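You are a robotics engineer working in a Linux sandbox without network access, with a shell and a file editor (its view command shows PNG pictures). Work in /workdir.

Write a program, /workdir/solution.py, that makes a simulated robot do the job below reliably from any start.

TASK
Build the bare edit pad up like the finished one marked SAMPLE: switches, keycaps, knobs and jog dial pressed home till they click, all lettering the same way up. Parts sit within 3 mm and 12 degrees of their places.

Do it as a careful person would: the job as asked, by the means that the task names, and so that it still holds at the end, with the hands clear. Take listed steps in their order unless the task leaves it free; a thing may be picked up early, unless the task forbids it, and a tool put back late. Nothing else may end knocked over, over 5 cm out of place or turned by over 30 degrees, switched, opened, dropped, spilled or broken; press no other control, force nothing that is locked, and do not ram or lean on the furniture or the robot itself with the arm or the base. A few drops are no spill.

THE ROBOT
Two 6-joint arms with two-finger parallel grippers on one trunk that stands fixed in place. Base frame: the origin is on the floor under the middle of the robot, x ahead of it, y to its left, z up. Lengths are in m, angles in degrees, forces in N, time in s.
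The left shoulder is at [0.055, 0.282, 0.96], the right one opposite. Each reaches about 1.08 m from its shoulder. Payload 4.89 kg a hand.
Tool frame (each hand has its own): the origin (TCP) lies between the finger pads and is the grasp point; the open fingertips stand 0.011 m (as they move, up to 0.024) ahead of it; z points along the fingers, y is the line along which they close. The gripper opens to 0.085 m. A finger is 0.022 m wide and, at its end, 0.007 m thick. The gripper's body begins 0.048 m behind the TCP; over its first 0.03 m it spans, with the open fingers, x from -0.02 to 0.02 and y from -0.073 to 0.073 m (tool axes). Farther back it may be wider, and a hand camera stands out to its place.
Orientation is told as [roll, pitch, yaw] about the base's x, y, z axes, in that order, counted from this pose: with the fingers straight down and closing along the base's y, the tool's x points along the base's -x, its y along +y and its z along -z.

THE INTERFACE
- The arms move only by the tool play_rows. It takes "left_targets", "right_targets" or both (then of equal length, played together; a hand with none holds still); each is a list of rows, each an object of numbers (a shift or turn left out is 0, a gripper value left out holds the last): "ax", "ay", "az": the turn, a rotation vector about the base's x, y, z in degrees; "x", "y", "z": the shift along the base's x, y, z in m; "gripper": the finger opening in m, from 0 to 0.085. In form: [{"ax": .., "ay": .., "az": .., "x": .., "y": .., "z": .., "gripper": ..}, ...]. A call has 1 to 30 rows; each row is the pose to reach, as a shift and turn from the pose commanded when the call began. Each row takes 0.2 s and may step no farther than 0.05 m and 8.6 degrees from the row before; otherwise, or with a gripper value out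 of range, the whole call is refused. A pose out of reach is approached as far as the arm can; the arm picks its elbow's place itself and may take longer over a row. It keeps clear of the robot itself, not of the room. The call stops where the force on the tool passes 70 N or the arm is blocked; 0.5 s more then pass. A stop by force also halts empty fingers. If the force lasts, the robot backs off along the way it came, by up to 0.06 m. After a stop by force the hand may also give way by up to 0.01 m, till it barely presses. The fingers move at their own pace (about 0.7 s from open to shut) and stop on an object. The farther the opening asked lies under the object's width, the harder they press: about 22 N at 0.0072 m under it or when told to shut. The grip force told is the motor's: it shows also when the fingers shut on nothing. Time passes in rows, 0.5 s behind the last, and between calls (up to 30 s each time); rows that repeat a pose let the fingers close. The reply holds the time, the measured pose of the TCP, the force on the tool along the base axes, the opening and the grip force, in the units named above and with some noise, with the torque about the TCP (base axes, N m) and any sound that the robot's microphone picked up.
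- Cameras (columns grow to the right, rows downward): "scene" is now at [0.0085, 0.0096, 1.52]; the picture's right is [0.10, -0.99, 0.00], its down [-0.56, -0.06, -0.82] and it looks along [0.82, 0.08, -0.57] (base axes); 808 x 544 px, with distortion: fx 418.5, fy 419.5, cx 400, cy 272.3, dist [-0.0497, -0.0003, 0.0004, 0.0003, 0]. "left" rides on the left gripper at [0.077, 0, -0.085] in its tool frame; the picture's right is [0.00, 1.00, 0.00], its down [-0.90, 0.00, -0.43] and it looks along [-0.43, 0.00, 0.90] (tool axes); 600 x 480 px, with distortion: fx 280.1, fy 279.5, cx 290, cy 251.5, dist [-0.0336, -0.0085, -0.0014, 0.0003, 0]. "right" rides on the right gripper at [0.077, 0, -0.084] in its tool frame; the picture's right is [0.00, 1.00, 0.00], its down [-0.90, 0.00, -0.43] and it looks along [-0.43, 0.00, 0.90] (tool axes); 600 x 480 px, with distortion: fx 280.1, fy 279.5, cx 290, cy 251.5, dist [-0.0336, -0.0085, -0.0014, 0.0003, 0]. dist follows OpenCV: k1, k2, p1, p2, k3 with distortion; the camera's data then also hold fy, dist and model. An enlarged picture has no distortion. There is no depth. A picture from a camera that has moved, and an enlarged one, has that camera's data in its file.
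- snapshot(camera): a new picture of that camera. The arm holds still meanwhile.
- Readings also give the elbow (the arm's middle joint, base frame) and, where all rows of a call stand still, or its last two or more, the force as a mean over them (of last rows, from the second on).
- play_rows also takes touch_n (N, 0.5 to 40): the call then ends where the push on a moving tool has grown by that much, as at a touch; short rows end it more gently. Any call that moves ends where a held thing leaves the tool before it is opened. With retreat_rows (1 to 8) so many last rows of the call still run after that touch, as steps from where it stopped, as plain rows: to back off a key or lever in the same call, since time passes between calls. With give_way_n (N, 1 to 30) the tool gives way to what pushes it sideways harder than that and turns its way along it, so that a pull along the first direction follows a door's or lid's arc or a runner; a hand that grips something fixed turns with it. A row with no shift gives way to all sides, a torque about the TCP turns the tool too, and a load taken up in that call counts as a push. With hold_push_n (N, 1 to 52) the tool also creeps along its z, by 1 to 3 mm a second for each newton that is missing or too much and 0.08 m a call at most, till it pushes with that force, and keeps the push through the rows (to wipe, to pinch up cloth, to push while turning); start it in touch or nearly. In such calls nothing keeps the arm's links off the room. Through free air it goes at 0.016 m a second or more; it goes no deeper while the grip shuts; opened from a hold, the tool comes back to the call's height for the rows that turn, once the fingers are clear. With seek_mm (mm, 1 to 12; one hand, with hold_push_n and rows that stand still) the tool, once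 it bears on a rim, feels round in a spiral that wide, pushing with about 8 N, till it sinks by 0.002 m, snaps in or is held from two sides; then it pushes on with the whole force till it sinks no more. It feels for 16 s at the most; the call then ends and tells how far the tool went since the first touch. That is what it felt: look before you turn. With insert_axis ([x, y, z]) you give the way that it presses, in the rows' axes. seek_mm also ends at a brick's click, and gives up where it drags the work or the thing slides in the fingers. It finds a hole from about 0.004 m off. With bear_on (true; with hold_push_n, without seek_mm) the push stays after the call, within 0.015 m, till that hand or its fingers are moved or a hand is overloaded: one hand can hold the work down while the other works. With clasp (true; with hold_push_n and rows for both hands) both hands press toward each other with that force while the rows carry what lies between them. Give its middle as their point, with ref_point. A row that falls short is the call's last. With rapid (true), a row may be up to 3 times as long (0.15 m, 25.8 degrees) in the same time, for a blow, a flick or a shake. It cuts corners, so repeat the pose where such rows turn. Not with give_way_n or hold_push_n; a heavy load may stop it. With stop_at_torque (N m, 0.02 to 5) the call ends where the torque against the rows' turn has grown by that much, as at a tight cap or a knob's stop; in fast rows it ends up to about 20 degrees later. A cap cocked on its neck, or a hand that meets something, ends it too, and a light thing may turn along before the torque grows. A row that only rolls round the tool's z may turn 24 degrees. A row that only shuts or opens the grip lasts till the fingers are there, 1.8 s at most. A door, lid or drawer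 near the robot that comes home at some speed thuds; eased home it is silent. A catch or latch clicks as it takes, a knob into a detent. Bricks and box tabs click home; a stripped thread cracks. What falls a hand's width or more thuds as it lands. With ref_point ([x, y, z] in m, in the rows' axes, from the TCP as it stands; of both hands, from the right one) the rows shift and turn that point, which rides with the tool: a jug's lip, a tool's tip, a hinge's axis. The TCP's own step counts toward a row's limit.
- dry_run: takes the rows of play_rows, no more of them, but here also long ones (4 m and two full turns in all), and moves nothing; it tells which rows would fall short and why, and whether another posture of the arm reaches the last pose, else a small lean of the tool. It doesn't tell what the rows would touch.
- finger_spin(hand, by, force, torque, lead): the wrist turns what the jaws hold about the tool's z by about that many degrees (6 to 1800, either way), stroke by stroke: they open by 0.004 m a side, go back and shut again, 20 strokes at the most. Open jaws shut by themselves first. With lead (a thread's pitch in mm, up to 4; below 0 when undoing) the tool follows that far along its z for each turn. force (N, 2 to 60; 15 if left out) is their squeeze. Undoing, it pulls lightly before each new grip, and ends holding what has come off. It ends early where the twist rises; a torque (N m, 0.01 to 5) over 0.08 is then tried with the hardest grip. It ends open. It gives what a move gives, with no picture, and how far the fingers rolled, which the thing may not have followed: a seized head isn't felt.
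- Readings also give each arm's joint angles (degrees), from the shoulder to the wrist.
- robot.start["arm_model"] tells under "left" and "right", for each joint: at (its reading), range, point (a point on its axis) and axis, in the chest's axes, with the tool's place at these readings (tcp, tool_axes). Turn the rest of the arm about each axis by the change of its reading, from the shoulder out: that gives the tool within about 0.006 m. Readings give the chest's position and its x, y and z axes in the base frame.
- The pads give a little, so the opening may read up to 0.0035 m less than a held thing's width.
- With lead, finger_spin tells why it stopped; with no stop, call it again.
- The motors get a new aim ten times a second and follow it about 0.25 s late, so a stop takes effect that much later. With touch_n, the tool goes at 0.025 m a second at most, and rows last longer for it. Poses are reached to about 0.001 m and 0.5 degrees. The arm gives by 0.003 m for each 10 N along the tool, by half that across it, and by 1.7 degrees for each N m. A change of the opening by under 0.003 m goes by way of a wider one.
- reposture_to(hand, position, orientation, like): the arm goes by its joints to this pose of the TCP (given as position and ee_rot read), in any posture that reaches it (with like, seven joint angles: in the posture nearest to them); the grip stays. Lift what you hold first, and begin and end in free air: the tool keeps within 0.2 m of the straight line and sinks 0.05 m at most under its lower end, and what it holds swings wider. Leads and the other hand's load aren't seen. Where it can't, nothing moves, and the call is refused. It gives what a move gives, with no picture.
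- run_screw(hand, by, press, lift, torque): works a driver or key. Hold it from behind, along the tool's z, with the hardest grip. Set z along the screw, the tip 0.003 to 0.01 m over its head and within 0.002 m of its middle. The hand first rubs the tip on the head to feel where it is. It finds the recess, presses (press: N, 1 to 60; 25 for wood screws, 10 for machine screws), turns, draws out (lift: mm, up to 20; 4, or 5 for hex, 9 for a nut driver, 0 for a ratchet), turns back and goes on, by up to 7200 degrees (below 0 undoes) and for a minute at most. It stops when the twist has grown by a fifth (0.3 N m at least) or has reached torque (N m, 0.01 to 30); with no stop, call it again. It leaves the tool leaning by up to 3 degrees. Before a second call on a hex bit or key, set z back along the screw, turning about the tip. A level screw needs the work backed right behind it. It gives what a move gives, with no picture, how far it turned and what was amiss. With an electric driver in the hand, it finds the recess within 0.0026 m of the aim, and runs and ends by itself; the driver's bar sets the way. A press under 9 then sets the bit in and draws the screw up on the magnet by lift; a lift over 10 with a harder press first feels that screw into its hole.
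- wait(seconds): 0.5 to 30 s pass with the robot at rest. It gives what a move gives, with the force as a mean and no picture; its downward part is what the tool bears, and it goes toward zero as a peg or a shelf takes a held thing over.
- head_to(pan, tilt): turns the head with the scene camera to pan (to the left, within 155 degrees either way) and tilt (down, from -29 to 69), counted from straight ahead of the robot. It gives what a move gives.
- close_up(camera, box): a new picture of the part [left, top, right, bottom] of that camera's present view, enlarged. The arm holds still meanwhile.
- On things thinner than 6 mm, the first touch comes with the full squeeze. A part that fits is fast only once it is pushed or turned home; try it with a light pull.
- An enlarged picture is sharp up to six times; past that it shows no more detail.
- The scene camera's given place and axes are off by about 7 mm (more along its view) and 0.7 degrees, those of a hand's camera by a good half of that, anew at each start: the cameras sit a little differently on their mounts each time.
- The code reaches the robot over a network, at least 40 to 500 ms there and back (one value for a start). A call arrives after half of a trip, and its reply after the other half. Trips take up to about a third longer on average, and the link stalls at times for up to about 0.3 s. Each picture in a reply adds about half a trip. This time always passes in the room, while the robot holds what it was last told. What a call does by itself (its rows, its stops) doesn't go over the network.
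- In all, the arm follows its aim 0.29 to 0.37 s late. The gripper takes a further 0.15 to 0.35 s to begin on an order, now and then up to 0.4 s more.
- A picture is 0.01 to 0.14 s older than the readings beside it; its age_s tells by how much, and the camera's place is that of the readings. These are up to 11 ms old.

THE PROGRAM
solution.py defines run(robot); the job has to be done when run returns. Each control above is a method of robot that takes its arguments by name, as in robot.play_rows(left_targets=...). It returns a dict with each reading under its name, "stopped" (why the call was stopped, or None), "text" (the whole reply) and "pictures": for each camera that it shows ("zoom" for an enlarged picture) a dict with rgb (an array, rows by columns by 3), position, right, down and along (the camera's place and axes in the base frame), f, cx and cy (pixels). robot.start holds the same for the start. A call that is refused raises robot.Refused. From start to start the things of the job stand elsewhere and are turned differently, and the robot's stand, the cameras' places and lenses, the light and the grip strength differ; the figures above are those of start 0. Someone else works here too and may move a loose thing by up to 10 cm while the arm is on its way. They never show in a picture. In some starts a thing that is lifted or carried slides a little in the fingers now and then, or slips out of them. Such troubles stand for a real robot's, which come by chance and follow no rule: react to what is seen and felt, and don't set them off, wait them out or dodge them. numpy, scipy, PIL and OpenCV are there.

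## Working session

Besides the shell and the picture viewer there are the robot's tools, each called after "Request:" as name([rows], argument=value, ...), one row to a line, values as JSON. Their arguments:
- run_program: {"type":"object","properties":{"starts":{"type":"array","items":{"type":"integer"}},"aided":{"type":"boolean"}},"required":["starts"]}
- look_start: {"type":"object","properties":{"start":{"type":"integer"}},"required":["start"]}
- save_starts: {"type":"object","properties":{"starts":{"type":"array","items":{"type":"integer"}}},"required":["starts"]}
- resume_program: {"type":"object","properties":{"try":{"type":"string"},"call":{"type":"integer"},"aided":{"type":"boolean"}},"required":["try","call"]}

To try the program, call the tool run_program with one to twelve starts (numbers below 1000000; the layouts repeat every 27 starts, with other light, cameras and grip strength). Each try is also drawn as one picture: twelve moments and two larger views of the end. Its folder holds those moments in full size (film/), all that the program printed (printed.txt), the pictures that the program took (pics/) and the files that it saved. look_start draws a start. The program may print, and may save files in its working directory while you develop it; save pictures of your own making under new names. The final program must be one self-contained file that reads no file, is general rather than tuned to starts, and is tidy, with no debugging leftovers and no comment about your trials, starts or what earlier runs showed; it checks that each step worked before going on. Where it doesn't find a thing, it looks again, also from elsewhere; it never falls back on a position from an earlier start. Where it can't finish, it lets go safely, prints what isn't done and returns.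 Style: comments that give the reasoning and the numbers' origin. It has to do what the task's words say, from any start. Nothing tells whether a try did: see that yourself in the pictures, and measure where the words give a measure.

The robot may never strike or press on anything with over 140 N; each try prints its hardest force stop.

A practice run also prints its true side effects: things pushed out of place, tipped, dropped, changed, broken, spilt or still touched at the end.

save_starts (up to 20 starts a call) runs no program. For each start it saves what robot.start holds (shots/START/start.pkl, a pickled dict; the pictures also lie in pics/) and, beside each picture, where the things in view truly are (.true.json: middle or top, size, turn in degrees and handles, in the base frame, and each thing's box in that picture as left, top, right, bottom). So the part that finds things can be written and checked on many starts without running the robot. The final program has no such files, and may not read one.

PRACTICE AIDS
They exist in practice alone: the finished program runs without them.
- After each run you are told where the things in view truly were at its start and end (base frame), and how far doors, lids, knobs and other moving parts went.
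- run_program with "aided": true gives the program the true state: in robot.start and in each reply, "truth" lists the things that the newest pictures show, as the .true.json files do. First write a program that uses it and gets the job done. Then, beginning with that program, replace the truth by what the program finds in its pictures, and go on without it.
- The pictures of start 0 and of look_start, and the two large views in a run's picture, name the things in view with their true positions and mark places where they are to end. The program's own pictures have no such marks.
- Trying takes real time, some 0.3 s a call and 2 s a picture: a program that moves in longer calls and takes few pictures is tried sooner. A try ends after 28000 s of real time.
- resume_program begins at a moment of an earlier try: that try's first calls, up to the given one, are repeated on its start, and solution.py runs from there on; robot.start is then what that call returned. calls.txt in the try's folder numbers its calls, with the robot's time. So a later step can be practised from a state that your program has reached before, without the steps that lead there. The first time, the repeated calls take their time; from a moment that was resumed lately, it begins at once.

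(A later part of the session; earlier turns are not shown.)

View /workdir/pics/a.png

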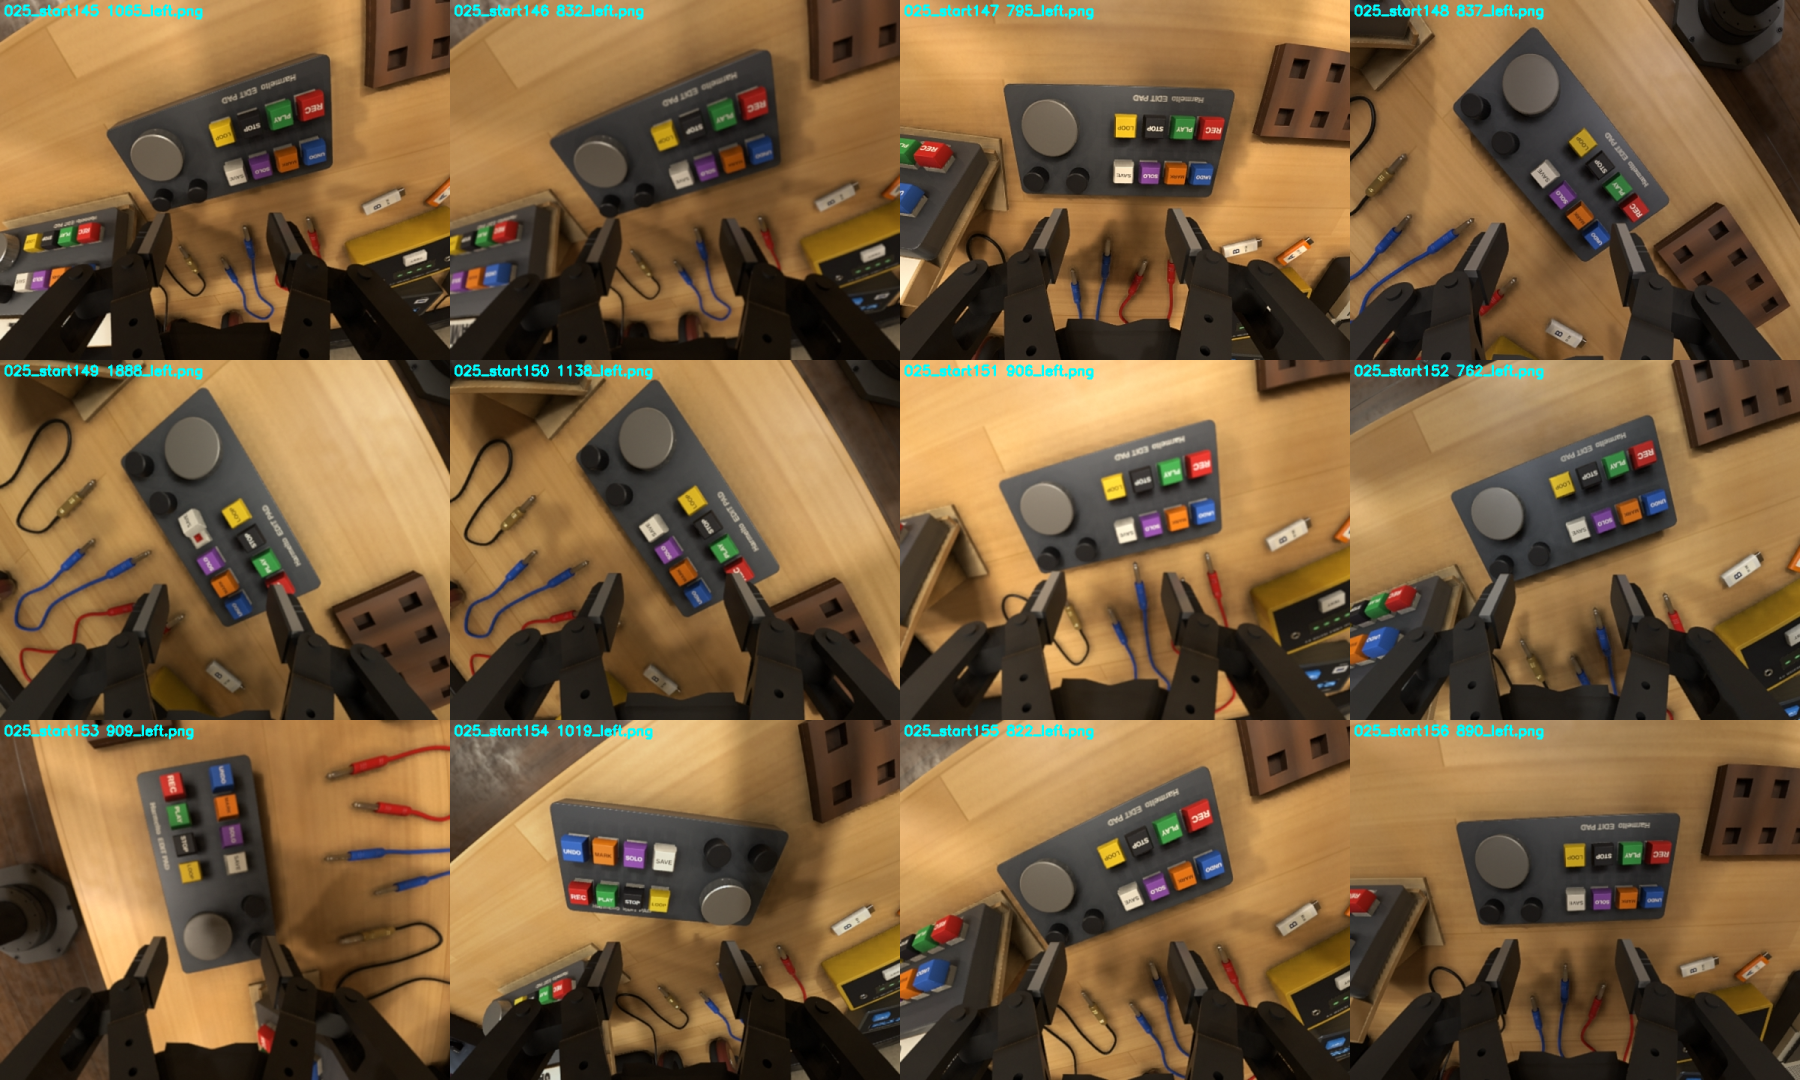

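View /workdir/runs/025_start149/film.png

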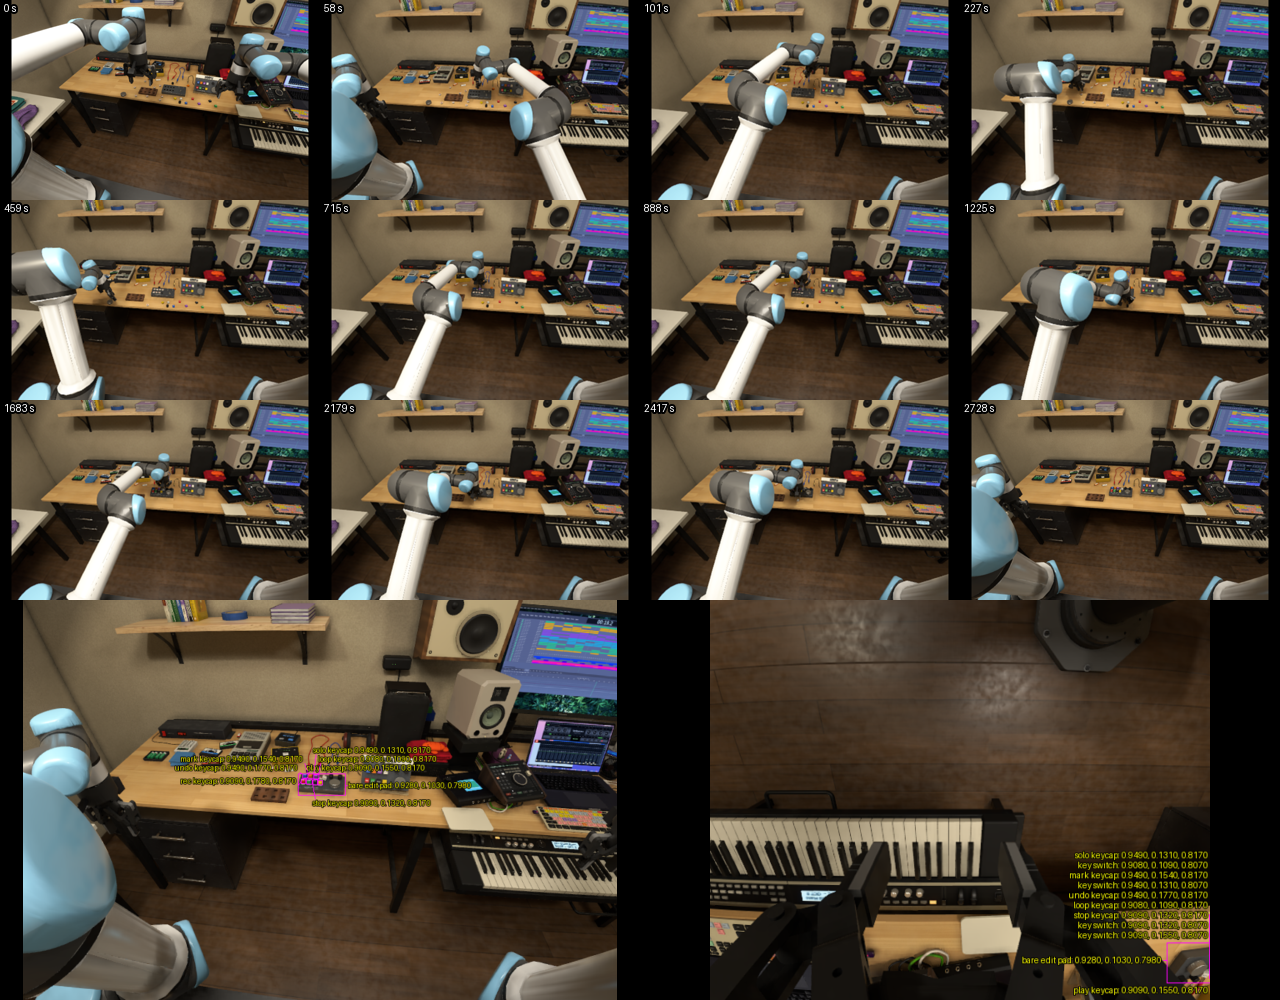

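```bash
cd /workdir && cat src/l_build.py
```

```text
# ----------------------------------------------------------------------------
# Building up the pad
# ----------------------------------------------------------------------------

class Builder:
    FEEL = 5         # N; a touch that ends a move toward the desk or the pad
    DRAG = 3         # N; enough for the fingertips to keep their hold on a part's top
    PRESS = 12       # N; the parts click at 5 to 8, and round ones slide in the fingers from 15
    HOME = 1.3 * MM  # a part that hasn't clicked rests 2.3 mm or more over its home

    def __init__(self, bench):
        self.bench = bench
        self.kind = self.grasp = None  # what the working hand holds, and how
        self.failures = []             # poses of the tool at which no part came up

    @property
    def arm(self):
        return self.bench.arm

    @property
    def held(self):
        return self.arm.tool @ inverse(self.grasp.hold)

    @property
    def load(self):
        return apply(inverse(self.grasp.hold), self.kind.shape.corners) if self.kind else NO_LOAD

    def build(self):
        """Goes round the seats till all are filled or two rounds have brought nothing.
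        A part that was hemmed in may be free once its neighbours have been fitted."""
        seats, filled = self.bench.seats, [0]
        while filled[-1] < len(seats) and (len(filled) < 3 or filled[-1] > max(filled[:-2])):
            for seat in seats:
                if not seat.done and (seat.under is None or seat.under.done):
                    self.fill(seat, [apply(self.bench.pad, seat.place)] if filled[1:] else [])
            with suppress(Mishap):
                self.review()
            filled.append(sum(seat.done for seat in seats))

    def review(self):
        """Looks at every part on top once more: a finger may have dislodged it since."""
        bench = self.bench
        covered = [seat.under for seat in bench.seats if seat.done]
        bench.look_at(bench.pad[:3, 3])
        bench.seek_pad()
        for seat in bench.seats:
            if seat.done and seat not in covered:
                bench.look_at(apply(bench.pad, seat.foot))
                seat.done = self.is_home(seat, clicked=True)

    def fill(self, seat, hints):
        """Gets a part into its seat. `hints` are places to look for it first. It leaves the
        seat for the next round after five failed grasps, or three presses in vain, each of
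        which nudges the pad."""
        bench, kind = self.bench, seat.kind
        patience, presses = len(self.failures) + 5, 0
        for _ in range(10):
            if seat.done or len(self.failures) >= patience or presses >= 3:
                return
            try:
                pose = bench.find(kind, hints)
                if pose is None:
                    return
                hints = [apply(pose, kind.shape.middle)]
                # Out of a seat comes nothing but a keycap that sits the wrong way round.
                there = bench.seat_at(kind, pose)
                if there:
                    there.done = self.is_home(there, clicked=False)
                    if there.done or kind.lettering is None:
                        continue
                spots = bench.desk.free_spots(kind, bench.pad[:3, 3] - 0.1 * X)
                planner = GraspPlanner(bench.arms, bench.relief([(kind.shape, pose)]), kind,
                                       spots, self.failures)
                plan = planner.choose(pose, seat_poses(bench.pad, seat))
                if isinstance(plan, Drag):
                    self.drag(kind, pose, plan)
                    hints.insert(0, hints[0] + plan.way)
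                    continue
                self.pick(kind, pose, plan)
                if plan.lying is None:
                    hints = [apply(bench.pad, seat.place)]  # a stray part may block the seat
                    goal = self.line_up(seat)
                    presses += 1
                    seat.done = self.insert(seat, goal)
                else:
                    hints = [self.set_down(spots @ plan.lying)]
            except Mishap as mishap:
                print("%s: %s; trying again" % (kind.name, mishap))
                hints += self.let_go()

    def hover(self, goal, gap=None):
        """Brings the hand over a pose; by feel from where its body might touch something."""
        over = shifted(goal, UP * HOVER)
        body_points = apply(over, hand_points(self.arm.gap)[1])
        lift = max(self.bench.relief().depths(body_points, widening=10).max(), 0)
        self.bench.travel(self.arm.drawn_in(shifted(over, UP * lift)), gap, self.load)
        if lift:
            self.descend(over)

    def approach(self, kind, pose, plan, gap):
        """Brings the hand over a part and makes sure that it is still there; gives the
        tool's pose at the part. That counts as a failure until it has worked."""
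        arm, shape = plan.arm, kind.shape
        self.bench.use(arm)
        self.failures.append(pose @ plan.hold)
        self.hover(pose @ plan.hold, gap)
        view = arm.camera.close_up(apply(pose, shape.middle), 0.04 + kind.width)
        if view.shows(edge_pixels(view, shape, pose)[1]).mean() > 0.5:
            pose = refine([view], shape, pose, reach=1.5 * MM)
            if agreement(view, shape, pose) < 0.45:
                raise Mishap("it is no longer where it was")
        return pose @ plan.hold

    def descend(self, goal):
        """Comes down by feel. Friction alone leaves the arm up to 4 mm short."""
        touched = self.arm.move(goal, touch_n=self.FEEL)["stopped"]
        if (self.arm.tool - goal)[2, 3] > (2 if touched else 7) * MM:
            raise Mishap("the hand was stopped on its way down")
        self.arm.settle(goal)

    def bear_on(self, goal, start, force):
        """Lowers the fingertips from `start` above a pose till they push with the force;
        gives their height over it. The arm gives by up to 0.7 mm for each newton."""
        heights = np.arange(start - 2 * MM, -(3 + 0.7 * force) * MM, -2 * MM)
        self.arm.play([shifted(goal, UP * height) for height in heights], touch_n=force)
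        return (self.arm.tool - goal)[2, 3]

    def drag(self, kind, pose, plan):
        arm, goal = plan.arm, self.approach(kind, pose, plan, 0)
        self.descend(shifted(goal, UP * 6 * MM))
        if self.bear_on(goal, 6 * MM, self.DRAG) > 3 * MM:
            raise Mishap("the fingertips don't reach it")
        shares = np.linspace(-0.15, 1, 24).clip(0)
        arm.push([shifted(arm.aim, plan.way * share) for share in shares], self.DRAG)
        arm.rise(HOVER)

    def pick(self, kind, pose, grasp):
        arm, goal = grasp.arm, self.approach(kind, pose, grasp, kind.width + OPENING)
        height = np.ptp(apply(pose, kind.shape.corners)[:, 2])
        self.descend(shifted(goal, UP * min(height, HOVER)))
        self.descend(goal)
        arm.set_gap(0)
        # The fingers centre the part between them; across them it stays where it was.
        miss = (inverse(goal) @ arm.tool)[:3, 3]
        self.kind, self.grasp = kind, replace(grasp, hold=grasp.hold @ pose_of(miss * [1, 0, 1]))
        if not self.grips():
            self.release()
            raise Mishap("the fingers didn't close on its sides")
        arm.rise(HOVER)
        if not self.grips():
            raise Mishap("it slipped as it was lifted")
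        self.failures.pop()

    def grips(self):
        """The pads give, so the opening may read 3.5 mm less than the part is wide."""
        return -3.5 * MM < self.arm.gap - self.kind.width < 2 * MM

    def check_hold(self, view):
        """Takes a small shift of the part in the fingers into account. One picture
        can't tell a shift across the fingers from one along them, so after a larger
        one the part has to be gripped anew."""
        if not self.grips():
            raise Mishap("it has slipped")
        shape = self.kind.shape
        starts = self.held, search([view], shape, [self.held], 9 * MM, 0.7 * MM)[0][1]
        score, pose = best_of((agreement(view, shape, pose), pose) for pose in
                              (refine([view], shape, start, turns=()) for start in starts))
        if score > agreement(view, shape, self.held) + 0.15:
            if norm((pose - self.held)[:3, 3]) > 2 * MM:
                raise Mishap("it has slid in the fingers")
            self.grasp.hold = inverse(pose) @ self.arm.tool

    def placing_pose(self, targets):
        return feasible(*best_target(self.kind, self.grasp, self.bench.relief(), targets,
                                     self.arm.aim))

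    def hover_over_pad(self, plan):
        """Brings the hand over the pose that `plan` gives, and plans again if the pad
        has moved meanwhile. Gives that pose in the pad's frame."""
        bench = self.bench
        for _ in range(3):
            goal = plan()
            on_pad = inverse(bench.pad) @ goal
            self.hover(goal)
            bench.seek_pad(self.load)
            if np.allclose(bench.pad @ on_pad, goal, atol=[0.05, 0.05, 0.05, 3 * MM]):
                return on_pad
        raise Mishap("the pad doesn't stay in its place")

    def come_close(self, goal, kind):
        """Lowers the hand till the part would be just clear of its socket or shaft."""
        self.descend(shifted(goal, UP * (kind.stroke + 3 * MM)))

    def line_up(self, seat):
        """Brings the held part just over its seat; gives the tool's pose with the part home."""
        bench, arm, kind = self.bench, self.arm, seat.kind
        on_pad = self.hover_over_pad(lambda: self.placing_pose(seat_poses(bench.pad, seat)))
        self.come_close(bench.pad @ on_pad, kind)
        part_on_pad = on_pad @ inverse(self.grasp.hold)
        # Part and pad in one picture: what error the camera still has cancels out.
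        view = arm.camera.close_up(apply(bench.pad, seat.foot) + 25 * MM * arm.tool[:3, 0], 0.13)
        self.check_hold(view)
        view.hide(apply(arm.tool, self.load))
        if not bench.follow_pad(view, reach=3 * MM, needed=0.5):
            raise Mishap("the pad has moved")
        goal = bench.pad @ part_on_pad @ self.grasp.hold
        self.come_close(goal, kind)
        return goal

    def insert(self, seat, goal):
        """Presses the held part into its seat; tells whether it is home."""
        clicked = self.press()
        level = abs((self.arm.tool - goal)[2, 3]) < self.HOME
        if not (clicked or level or self.is_stuck()):
            raise Mishap("it doesn't catch in its seat")
        self.release()
        return self.is_home(seat, clicked=clicked and level)

    def press(self):
        """Feels the held part into its seat and presses it; tells whether it clicked."""
        return "snap" in self.arm.push([self.arm.aim] * 10, self.PRESS, seek_mm=4)["text"]

    def is_stuck(self):
        """A light pull, too short to lift the pad by more than a hair."""
        arm, start = self.arm, self.arm.aim
        reply = arm.play([shifted(start, UP * 3 * MM)] * 4)
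        stuck = reply[arm.side + "_force"][2] < -2.5
        if stuck:
            arm.move(start)
        return stuck

    def is_home(self, seat, clicked):
        """A part that clicked and shows in its place is home. The microphone can miss a
        click, and a picture can be unclear: then the fingertips decide."""
        kind, home = seat.kind, self.bench.pad @ pose_of(seat.foot)
        view = self.arm.camera.close_up(apply(home, kind.shape.middle), 0.04 + kind.width)
        _, start = search([view], kind.shape, [home], 3 * MM, 0.7 * MM)[0]
        quality, _, pose = best_of(judged([view], kind, refine([view], kind.shape, each))
                                   for each in (home, start))
        if quality < POOR_FIT:
            return False
        if quality > FAIR_FIT:
            if kind.lettering is not None and angle_between(pose[:3, 0], home[:3, 0]) > 45:
                return False
            if clicked and norm((pose - home)[:3, 3]) < 2.5 * MM:
                return True
        return self.push_home(seat)

    def push_home(self, seat):
        """Presses on the part with the shut fingertips; tells whether its top is then
        as high as it should be."""
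        bench, arm, kind = self.bench, self.arm, seat.kind
        top = seat.foot + 2 * kind.shape.middle
        arm.set_gap(0)
        on_pad = self.hover_over_pad(
            lambda: feasible(*pressing_pose(arm, bench.relief(), apply(bench.pad, top))))
        goal = bench.pad @ on_pad
        self.come_close(goal, kind)
        height = self.bear_on(goal, kind.stroke + 3 * MM, self.PRESS)
        arm.rise(HOVER)
        return abs(height) < self.HOME

    def set_down(self, targets):
        """Gives the place where the part now lies."""
        goal = self.placing_pose(targets)
        self.hover(goal)
        self.arm.move(shifted(goal, -UP * MM), touch_n=self.FEEL)
        return self.release()

    def release(self):
        """Opens the fingers just enough and lifts them off; gives the part's place."""
        place = apply(self.held, self.kind.shape.middle)
        self.arm.set_gap(min(max(self.kind.width, self.arm.gap) + OPENING, 0.085))
        self.kind = self.grasp = None
        self.arm.rise(HOVER)
        return place

    def let_go(self):
        """After a mishap: gets the hand clear, and puts what it still holds on the desk.
        Gives the places where that part is likely to be."""
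        arm, kind = self.arm, self.kind
        if arm:
            arm.rise(HOVER)
        if not kind:
            return []
        self.grasp.outlook = 0.0
        spots = self.bench.desk.free_spots(kind, self.held[:3, 3])
        for _ in range(2):
            if arm.gap > 4 * MM and len(spots):
                with suppress(Mishap):
                    return [self.set_down(spots @ kind.shape.resting(self.held[:3, :3]))]
        if arm.gap > 4 * MM:  # no free spot can be reached: down onto what lies beneath
            arm.move(shifted(arm.aim, UP * (self.bench.desk.height - self.held[2, 3])),
                     touch_n=self.FEEL)
        return [self.release()]


def run(robot):
    bench = Bench(robot)
    builder = Builder(bench)
    try:
        bench.get_bearings()
        builder.build()
    except Exception as trouble:  # whatever it was, the hand still has to let go and get clear
        print("Stopped: %r" % trouble)
    with suppress(Mishap):
        builder.let_go()
        bench.use(None)
    missing = [seat.kind.name for seat in bench.seats if not seat.done]
    print("Not done: " + ", ".join(missing) if missing else "The pad is built up.")
```

```bash
cd /workdir && cat src/k_job.py
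```

```text
# ----------------------------------------------------------------------------
# Knowing where things are
# ----------------------------------------------------------------------------

NO_LOAD = np.zeros((0, 3))


class Bench:
    """The arms, and what is known of the desk, the pad and the sample."""
    LOOK = 0.19  # from the camera to what it examines: the fingers then clear the pad

    def __init__(self, robot):
        self.robot = robot
        self.head = Camera(robot, "scene")
        self.arms = [Arm(robot, side) for side in ("left", "right")]
        for arm in self.arms:
            arm.camera = HandCamera(robot, arm)
        self.arm = None  # the one that is out over the desk
        self.pad = self.sample = self.desk = None
        self.seats = seats_for([])
        self.calibrated = False

    def get_bearings(self):
        """Finds pad and sample, calibrates the three cameras and maps the desk."""
        for arm in self.arms:
            arm.move(arm.parking)
        head_sighting = self.find_pad_and_sample()
        self.survey()
        seen_from_head = self.socket_middle()
        nearer, farther = sorted(self.arms, key=lambda arm: norm(seen_from_head - arm.base))
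        self.calibrate(nearer, height_known=False)
        if norm((self.socket_middle() - seen_from_head)[:2]) < 35 * MM:  # or it was moved meanwhile
            self.head.mount_error = solve_mount([head_sighting], self.pad, [0.01] * 4)[0]
        # The farther arm can't vary its lean enough to tell the height by itself.
        self.calibrate(farther, height_known=True)
        self.calibrated = True
        self.survey()

    def socket_middle(self):
        return apply(self.pad, SOCKETS.mean(0))

    def head_close_ups(self):
        """Close-ups of the room that the arms reach, from the middle outward."""
        below_shoulders = self.arms[0].base[2] - 0.17  # a usual desk's height; only for aiming
        for pan in (0, 35, -35):
            self.robot.head_to(pan=pan, tilt=41)
            self.head.snapshot()
            for x, y in itertools.product((0.85, 0.6, 1.1), (0.12, -0.12, 0.36, -0.36)):
                yield self.head.close_up(turn(UP * pan) @ [x, y, below_shoulders], 0.44)

    def find_pad_and_sample(self):
        """Gives the head's view of the sockets, to calibrate it later."""
        for view in self.head_close_ups():
            found = find_sockets(view)
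            if found:
                view = self.head.close_up(apply(found[0], SOCKETS.mean(0)), 0.34)
                found = find_sockets(view)
            if found:
                _, (self.pad, sockets) = best_of(
                    (search([view], BARE, [reading[0]], 2 * MM, 2 * MM)[0][0], reading)
                    for reading in (found, half_turned(*found)))
                self.head.wood = wood_shade(view, self.pad)
                self.read_sample()
                return view, sockets
        raise Mishap("the bare pad is nowhere to be seen")

    def read_sample(self):
        for view in self.head_close_ups():
            for rough in sample_poses(view)[:1]:
                sample = fit_sample(self.head.close_up(apply(rough, SOCKETS.mean(0)), 0.34))
                if sample is None:
                    continue
                view = self.head.close_up(sample[:3, 3], 0.25)
                self.sample = refine([view], FINISHED, sample, (X, Y, UP), (X, Y, UP))
                keycaps = read_keycaps(view, self.sample)
                if len({kind.name for kind in keycaps}) == len(keycaps):
                    self.seats = seats_for(keycaps)
                    return
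        raise Mishap("the sample can't be read")

    def calibrate(self, arm, height_known):
        """Finds how the hand's camera sits on its mount, which is off by more than
        the parts allow, from views of the sockets with the hand turned four ways."""
        for attempt in range(4):
            sightings = []
            for distance, wish in ((0.3, (0, 0)), (0.2, (-100, 0)), (0.2, (0, 30)),
                                   (0.2, (100, 0))):
                self.look_at(self.socket_middle(), distance + 0.02 * attempt, arm, wish=wish)
                for width in (0.15, 0.36):
                    view = arm.camera.close_up(self.socket_middle(), width)
                    found = find_sockets(view)
                    if found:
                        _, (self.pad, sockets) = best_of(
                            (reading[0][:3, 0] @ self.pad[:3, 0], reading)
                            for reading in (found, half_turned(*found)))
                        if height_known:
                            self.pad[2, 3] = self.desk.height + PAD_HEIGHT
                        self.desk.set_height(self.pad)
                        sightings.append((view, sockets))
                        break
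            if len(sightings) >= (4 if attempt < 2 else 3):
                spread = [100, 100, 0.01 if height_known else 100, 100]
                mount_error, pad, miss = solve_mount(sightings, self.pad, spread)
                # A larger miss means that the pad was moved between the views.
                if miss < 0.5 * MM:
                    arm.camera.mount_error, self.pad = mount_error, pad
                    arm.camera.wood = wood_shade(arm.camera.snapshot(), pad)
                    self.desk.set_height(pad)
                    return
        raise Mishap("the %s camera can't be calibrated" % arm.side)

    def survey(self):
        """Maps the desk anew from the head, in four close-ups that overlap."""
        self.use(None)
        self.robot.head_to(pan=float(heading(self.pad[:3, 3])), tilt=41)
        self.head.snapshot()
        if self.calibrated:
            self.follow_pad(self.head.close_up(self.pad[:3, 3], 0.5), swing=45)
            sample = fit_sample(self.head.close_up(apply(self.sample, SOCKETS.mean(0)), 0.4))
            self.sample = self.sample if sample is None else sample
        self.desk = Desk(self.pad, self.sample)
        for y in (-0.45, -0.15, 0.15, 0.45):
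            self.desk.add(self.head.close_up(self.pad[:3, 3] + [-0.02, y, 0], 0.55), self.pad)
        self.desk.find_edge()

    def relief(self, left_out=()):
        known = [(pad_shape(self.seats), self.pad), (STAND + FINISHED, self.sample)]
        return Relief(self.desk, known, left_out)

    def use(self, arm):
        """Only one arm works at a time; the other one waits beside the trunk."""
        if self.arm not in (arm, None):
            self.travel(self.arm.parking)
        self.arm = arm

    def travel(self, goal, gap=None, load=NO_LOAD):
        """Takes the working arm to a pose, as high as the hand and its `load` (points
        in the tool's frame) must go to pass 15 mm over all that is on the way."""
        arm = self.arm
        way = [arm.aim] + arm.way_between(arm.aim, goal)
        halfway = [(a + b) / 2 for a, b in zip(way, way[1:])]
        hand, relief, lifts = np.vstack([*hand_points(arm.gap), load]), self.relief(), []
        for pose in way[1:-1] + halfway:
            points = np.vstack([apply(pose, hand), arm.wrist_points(pose)])
            lifts.append((relief.depths(points, widening=10).max() + 15 * MM, pose))
        height = max([pose[2, 3] + lift for lift, pose in lifts if lift > 0], default=0)
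        corners = [arm.aim]
        for pose in [arm.drawn_in(shifted(p, UP * max(height - p[2, 3], 0))) for p in way] + [goal]:
            if not np.allclose(pose, corners[-1], atol=1e-5):
                corners.append(pose)
        pace = 0.45 if len(load) else 1  # a part that is dropped at speed skids far
        rows = [row for a, b in zip(corners, corners[1:]) for row in arm.way_between(a, b, pace)]
        reply = arm.play(rows or [goal], gap)
        if reply["stopped"] or not np.allclose(arm.aim, goal, atol=1e-4):
            raise Mishap("the arm didn't arrive: %s" % reply["stopped"])

    def look_at(self, point, distance=LOOK, arm=None, **wishes):
        """Brings a hand's camera over a point; the working arm's, if it can go there."""
        relief, options = self.relief(), []
        for each in [arm] if arm else self.arms:
            cost, pose = viewpoint(each, relief, point, distance, **wishes)
            options.append((cost + (each is not self.arm), (each, pose)))
        arm, pose = feasible(*min(options, key=lambda pair: pair[0]))
        self.use(arm)
        self.travel(pose, gap=0.06)
        return arm.camera

    def follow_pad(self, view, reach=0.11, swing=0, needed=0.56):
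        """Fits the pad anew, since presses nudge it and someone may have moved it. Tells
        whether the picture shows it within `reach`, and turned by `swing` at the most.
        Some 0.7 of its edges show at the right place, mostly under 0.5 at a wrong one."""
        shape = pad_shape(self.seats)
        yaws = range(-swing, swing + 1, 3)
        rough = search([view], shape, [spun(self.pad, yaw) for yaw in yaws], reach, 1.7 * MM)
        near = [spun(best_of(rough)[1], yaw) for yaw in np.arange(-3.2, 3.3, 0.8)]
        starts = self.pad, best_of(search([view], shape, near, 5 * MM, 1 * MM))[1]
        poses = [refine([view], shape, start, reach=1.5 * MM) for start in starts]
        score, pose = best_of((agreement(view, shape, pose), pose) for pose in poses)
        if score > needed:
            self.pad = pose
        return score > needed

    def seek_pad(self, load=NO_LOAD):
        """Looks for the pad from where the hand is. That view may show little of it, so
        if it seems to have moved, or doesn't show, others follow from higher up."""
        eyes, before = [], self.pad
        for distance in (None, 0.3, 0.3, 0.36):
            if distance:
                plan = viewpoint(self.arm, self.relief(), self.pad[:3, 3], distance, eyes)
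                self.travel(feasible(*plan), load=load)
            view = self.arm.camera.snapshot()
            view.hide(apply(self.arm.tool, load))
            found = self.follow_pad(view, needed=0.59) or self.follow_pad(view, swing=45)
            if found and (distance or norm((self.pad - before)[:3, 3]) < 6 * MM):
                self.desk.add(view, self.pad)
                return
            eyes.append(view.eye)
        raise Mishap("the pad is out of sight")

    def seat_at(self, kind, pose):
        """The seat into which a part at this pose has sunk, or None."""
        place = (inverse(self.pad) @ pose)[:3, 3]
        for seat in self.seats:
            if (seat.kind is kind and tilt_of(pose) < UPRIGHT
                    and norm((place - seat.foot)[:2]) < 3 * MM
                    and place[2] < kind.home + 0.7 * kind.stroke):
                return seat
        return None

    def fitted(self, kind):
        """The poses of the parts of a kind that are home."""
        return [self.pad @ pose_of(seat.foot)
                for seat in self.seats if seat.done and seat.kind is kind]

    def candidates(self, kind, passed, hints):
        """The likely places of a loose part, best first, without those `passed`."""
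        seats = apply(self.pad, [seat.place for seat in self.seats])
        passed = passed + [home[:3, 3] for home in self.fitted(kind)]
        places = []
        for score, place in self.desk.likely_places(kind, self.pad):
            ground = place - UP * Desk.PART_MIDDLE
            if (top_of(STAND, self.sample, ground) > 60 * MM
                    or any(norm((place - other)[:2]) < 14 * MM for other in passed)):
                continue
            if norm((seats - place)[:, :2]).min() < 10 * MM:
                score *= 0.4  # more likely a piece of the pad
            distance = norm(place - hints[-1]) if hints else 0.15 * norm(place - self.pad[:3, 3])
            places.append((score * np.exp(-distance / 0.4), place))
        return [place for _, place in sorted(places, key=lambda pair: -pair[0])]

    def has_room(self, kind, pose):
        """Whether a loose part can lie there: not sunk in the desk or the pad, nor in
        the place of a fitted part or of one of the sample's."""
        middle = apply(pose, kind.shape.middle)
        return (apply(pose, kind.shape.corners)[:, 2].min() > self.desk.height - 1.5 * MM
                and middle[2] > self.ground_at(middle)
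                and all(norm(apply(pad, seat.middle) - middle) > min(0.6 * seat.kind.width, 12 * MM)
                        for pad in (self.pad, self.sample) for seat in self.seats
                        if seat.done or pad is self.sample))

    def ground_at(self, place):
        return self.desk.height + top_of(CASE, self.pad, np.r_[place[:2], self.desk.height])

    def is_over_pad(self, place):
        return self.ground_at(place) > self.desk.height

    def look_closely(self, kind, place, **wishes):
        """A close-up of a place, in which the fitted parts of this kind are left out."""
        camera = self.look_at(place, **wishes)
        self.desk.add(camera.snapshot(), self.pad)
        view = camera.close_up(place, 0.07 + 1.6 * kind.width)
        for home in self.fitted(kind):
            view.hide(apply(home, kind.shape.corners))
        return view

    def examine(self, kind, guess):
        """Looks at a place from two sides; gives (quality, pose) of a loose part of this
        kind there. The colours may lead to a shadow beside the part, and on the dark pad
        they may miss its black side altogether; then the shape is tried at the guess itself."""
        views, heights = [], self.desk.height + kind.shape.middle[2] + np.arange(0, 46, 3) * MM
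        place = guess = np.r_[guess[:2], self.ground_at(guess) + kind.shape.middle[2]]
        for _ in range(2):
            views.append(self.look_closely(kind, place, other_eyes=[view.eye for view in views],
                                           arm=self.arm if views else None))
            score, place = locate(views, kind, place, heights if views[1:] else [place[2]])
            if score < 0.12:  # hardly a trace of its colours
                if not self.is_over_pad(guess):
                    return 0, None
                place = guess
        fits = [self.recognise(views, kind, place)]
        if fits[0][0] < SURE_FIT:
            fits.append(self.recognise(views, kind, guess + UP * kind.stroke / 2))
        quality, pose = best_of(fits)
        if pose is None:
            return 0, None
        middle = apply(pose, kind.shape.middle)
        if middle[2] > self.desk.height + PAD_HEIGHT:
            self.seek_pad()  # so high up, it may be a fitted part on a pad that has been moved
        if kind.bore and abs(tilt_of(pose) - 90) < 25:
            pose = right_way_round(self.look_closely(kind, middle, along=pose[:3, 2]), kind, pose)
        if kind.bore and tilt_of(pose) > UPRIGHT:
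            pose = spun(pose, heading(pose[2, :2]))  # so that the fingers can close on a level line
        return (quality, pose) if self.has_room(kind, pose) else (0, None)

    def recognise(self, views, kind, place):
        quality, seen, pose = identify(views, kind, {seat.kind for seat in self.seats}, place,
                                       self.ground_at(place), self.has_room)
        if seen is kind and self.is_over_pad(place):
            # Nothing but parts gets onto the pad, so a weaker fit will do there; unless it
            # rests on the pad's own edges: an empty socket looks like a switch on its head.
            share = np.mean([showing_through(view, kind.shape, pose, pad_shape(self.seats),
                                             self.pad) for view in views])
            quality += np.interp(share, [0.55, 0.8], [0.05, -0.2])
        return (quality, pose) if seen is kind and quality > FAIR_FIT else (0, None)

    def sweep(self):
        """Adds views from above to the map: the head can't see behind things."""
        for y, x in itertools.product((0.4, 0.2, 0, -0.2, -0.4), (-0.08, 0.1)):
            with suppress(Mishap):
                camera = self.look_at(self.pad[:3, 3] + [x, y, 0], 0.25)
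                self.desk.add(camera.snapshot(), self.pad)

    def find(self, kind, hints):
        """The pose of a loose part, or None. It looks at the hinted places, first at those
        on the pad, where a stray part is in the way; then at the likely ones. It takes a
        doubtful fit only if none of them holds a sure one. Failing that it maps the desk
        anew, from the head and then also from the hands."""
        hints = sorted(hints, key=lambda place: not self.is_over_pad(place))
        for thoroughness in range(3):
            if thoroughness:
                self.survey()
            if thoroughness == 2:
                self.sweep()
            passed, fits = [], [(0, None)]
            for count in range(6 + 4 * thoroughness):
                places = hints[count:] or self.candidates(kind, passed, hints)
                if not places or fits[-1][0] > SURE_FIT:
                    break
                if count >= len(hints):
                    passed.append(places[0])
                with suppress(Mishap):
                    fits.append(self.examine(kind, places[0]))
            _, pose = best_of(fits)
            if pose is not None:
                return pose
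        return None
```

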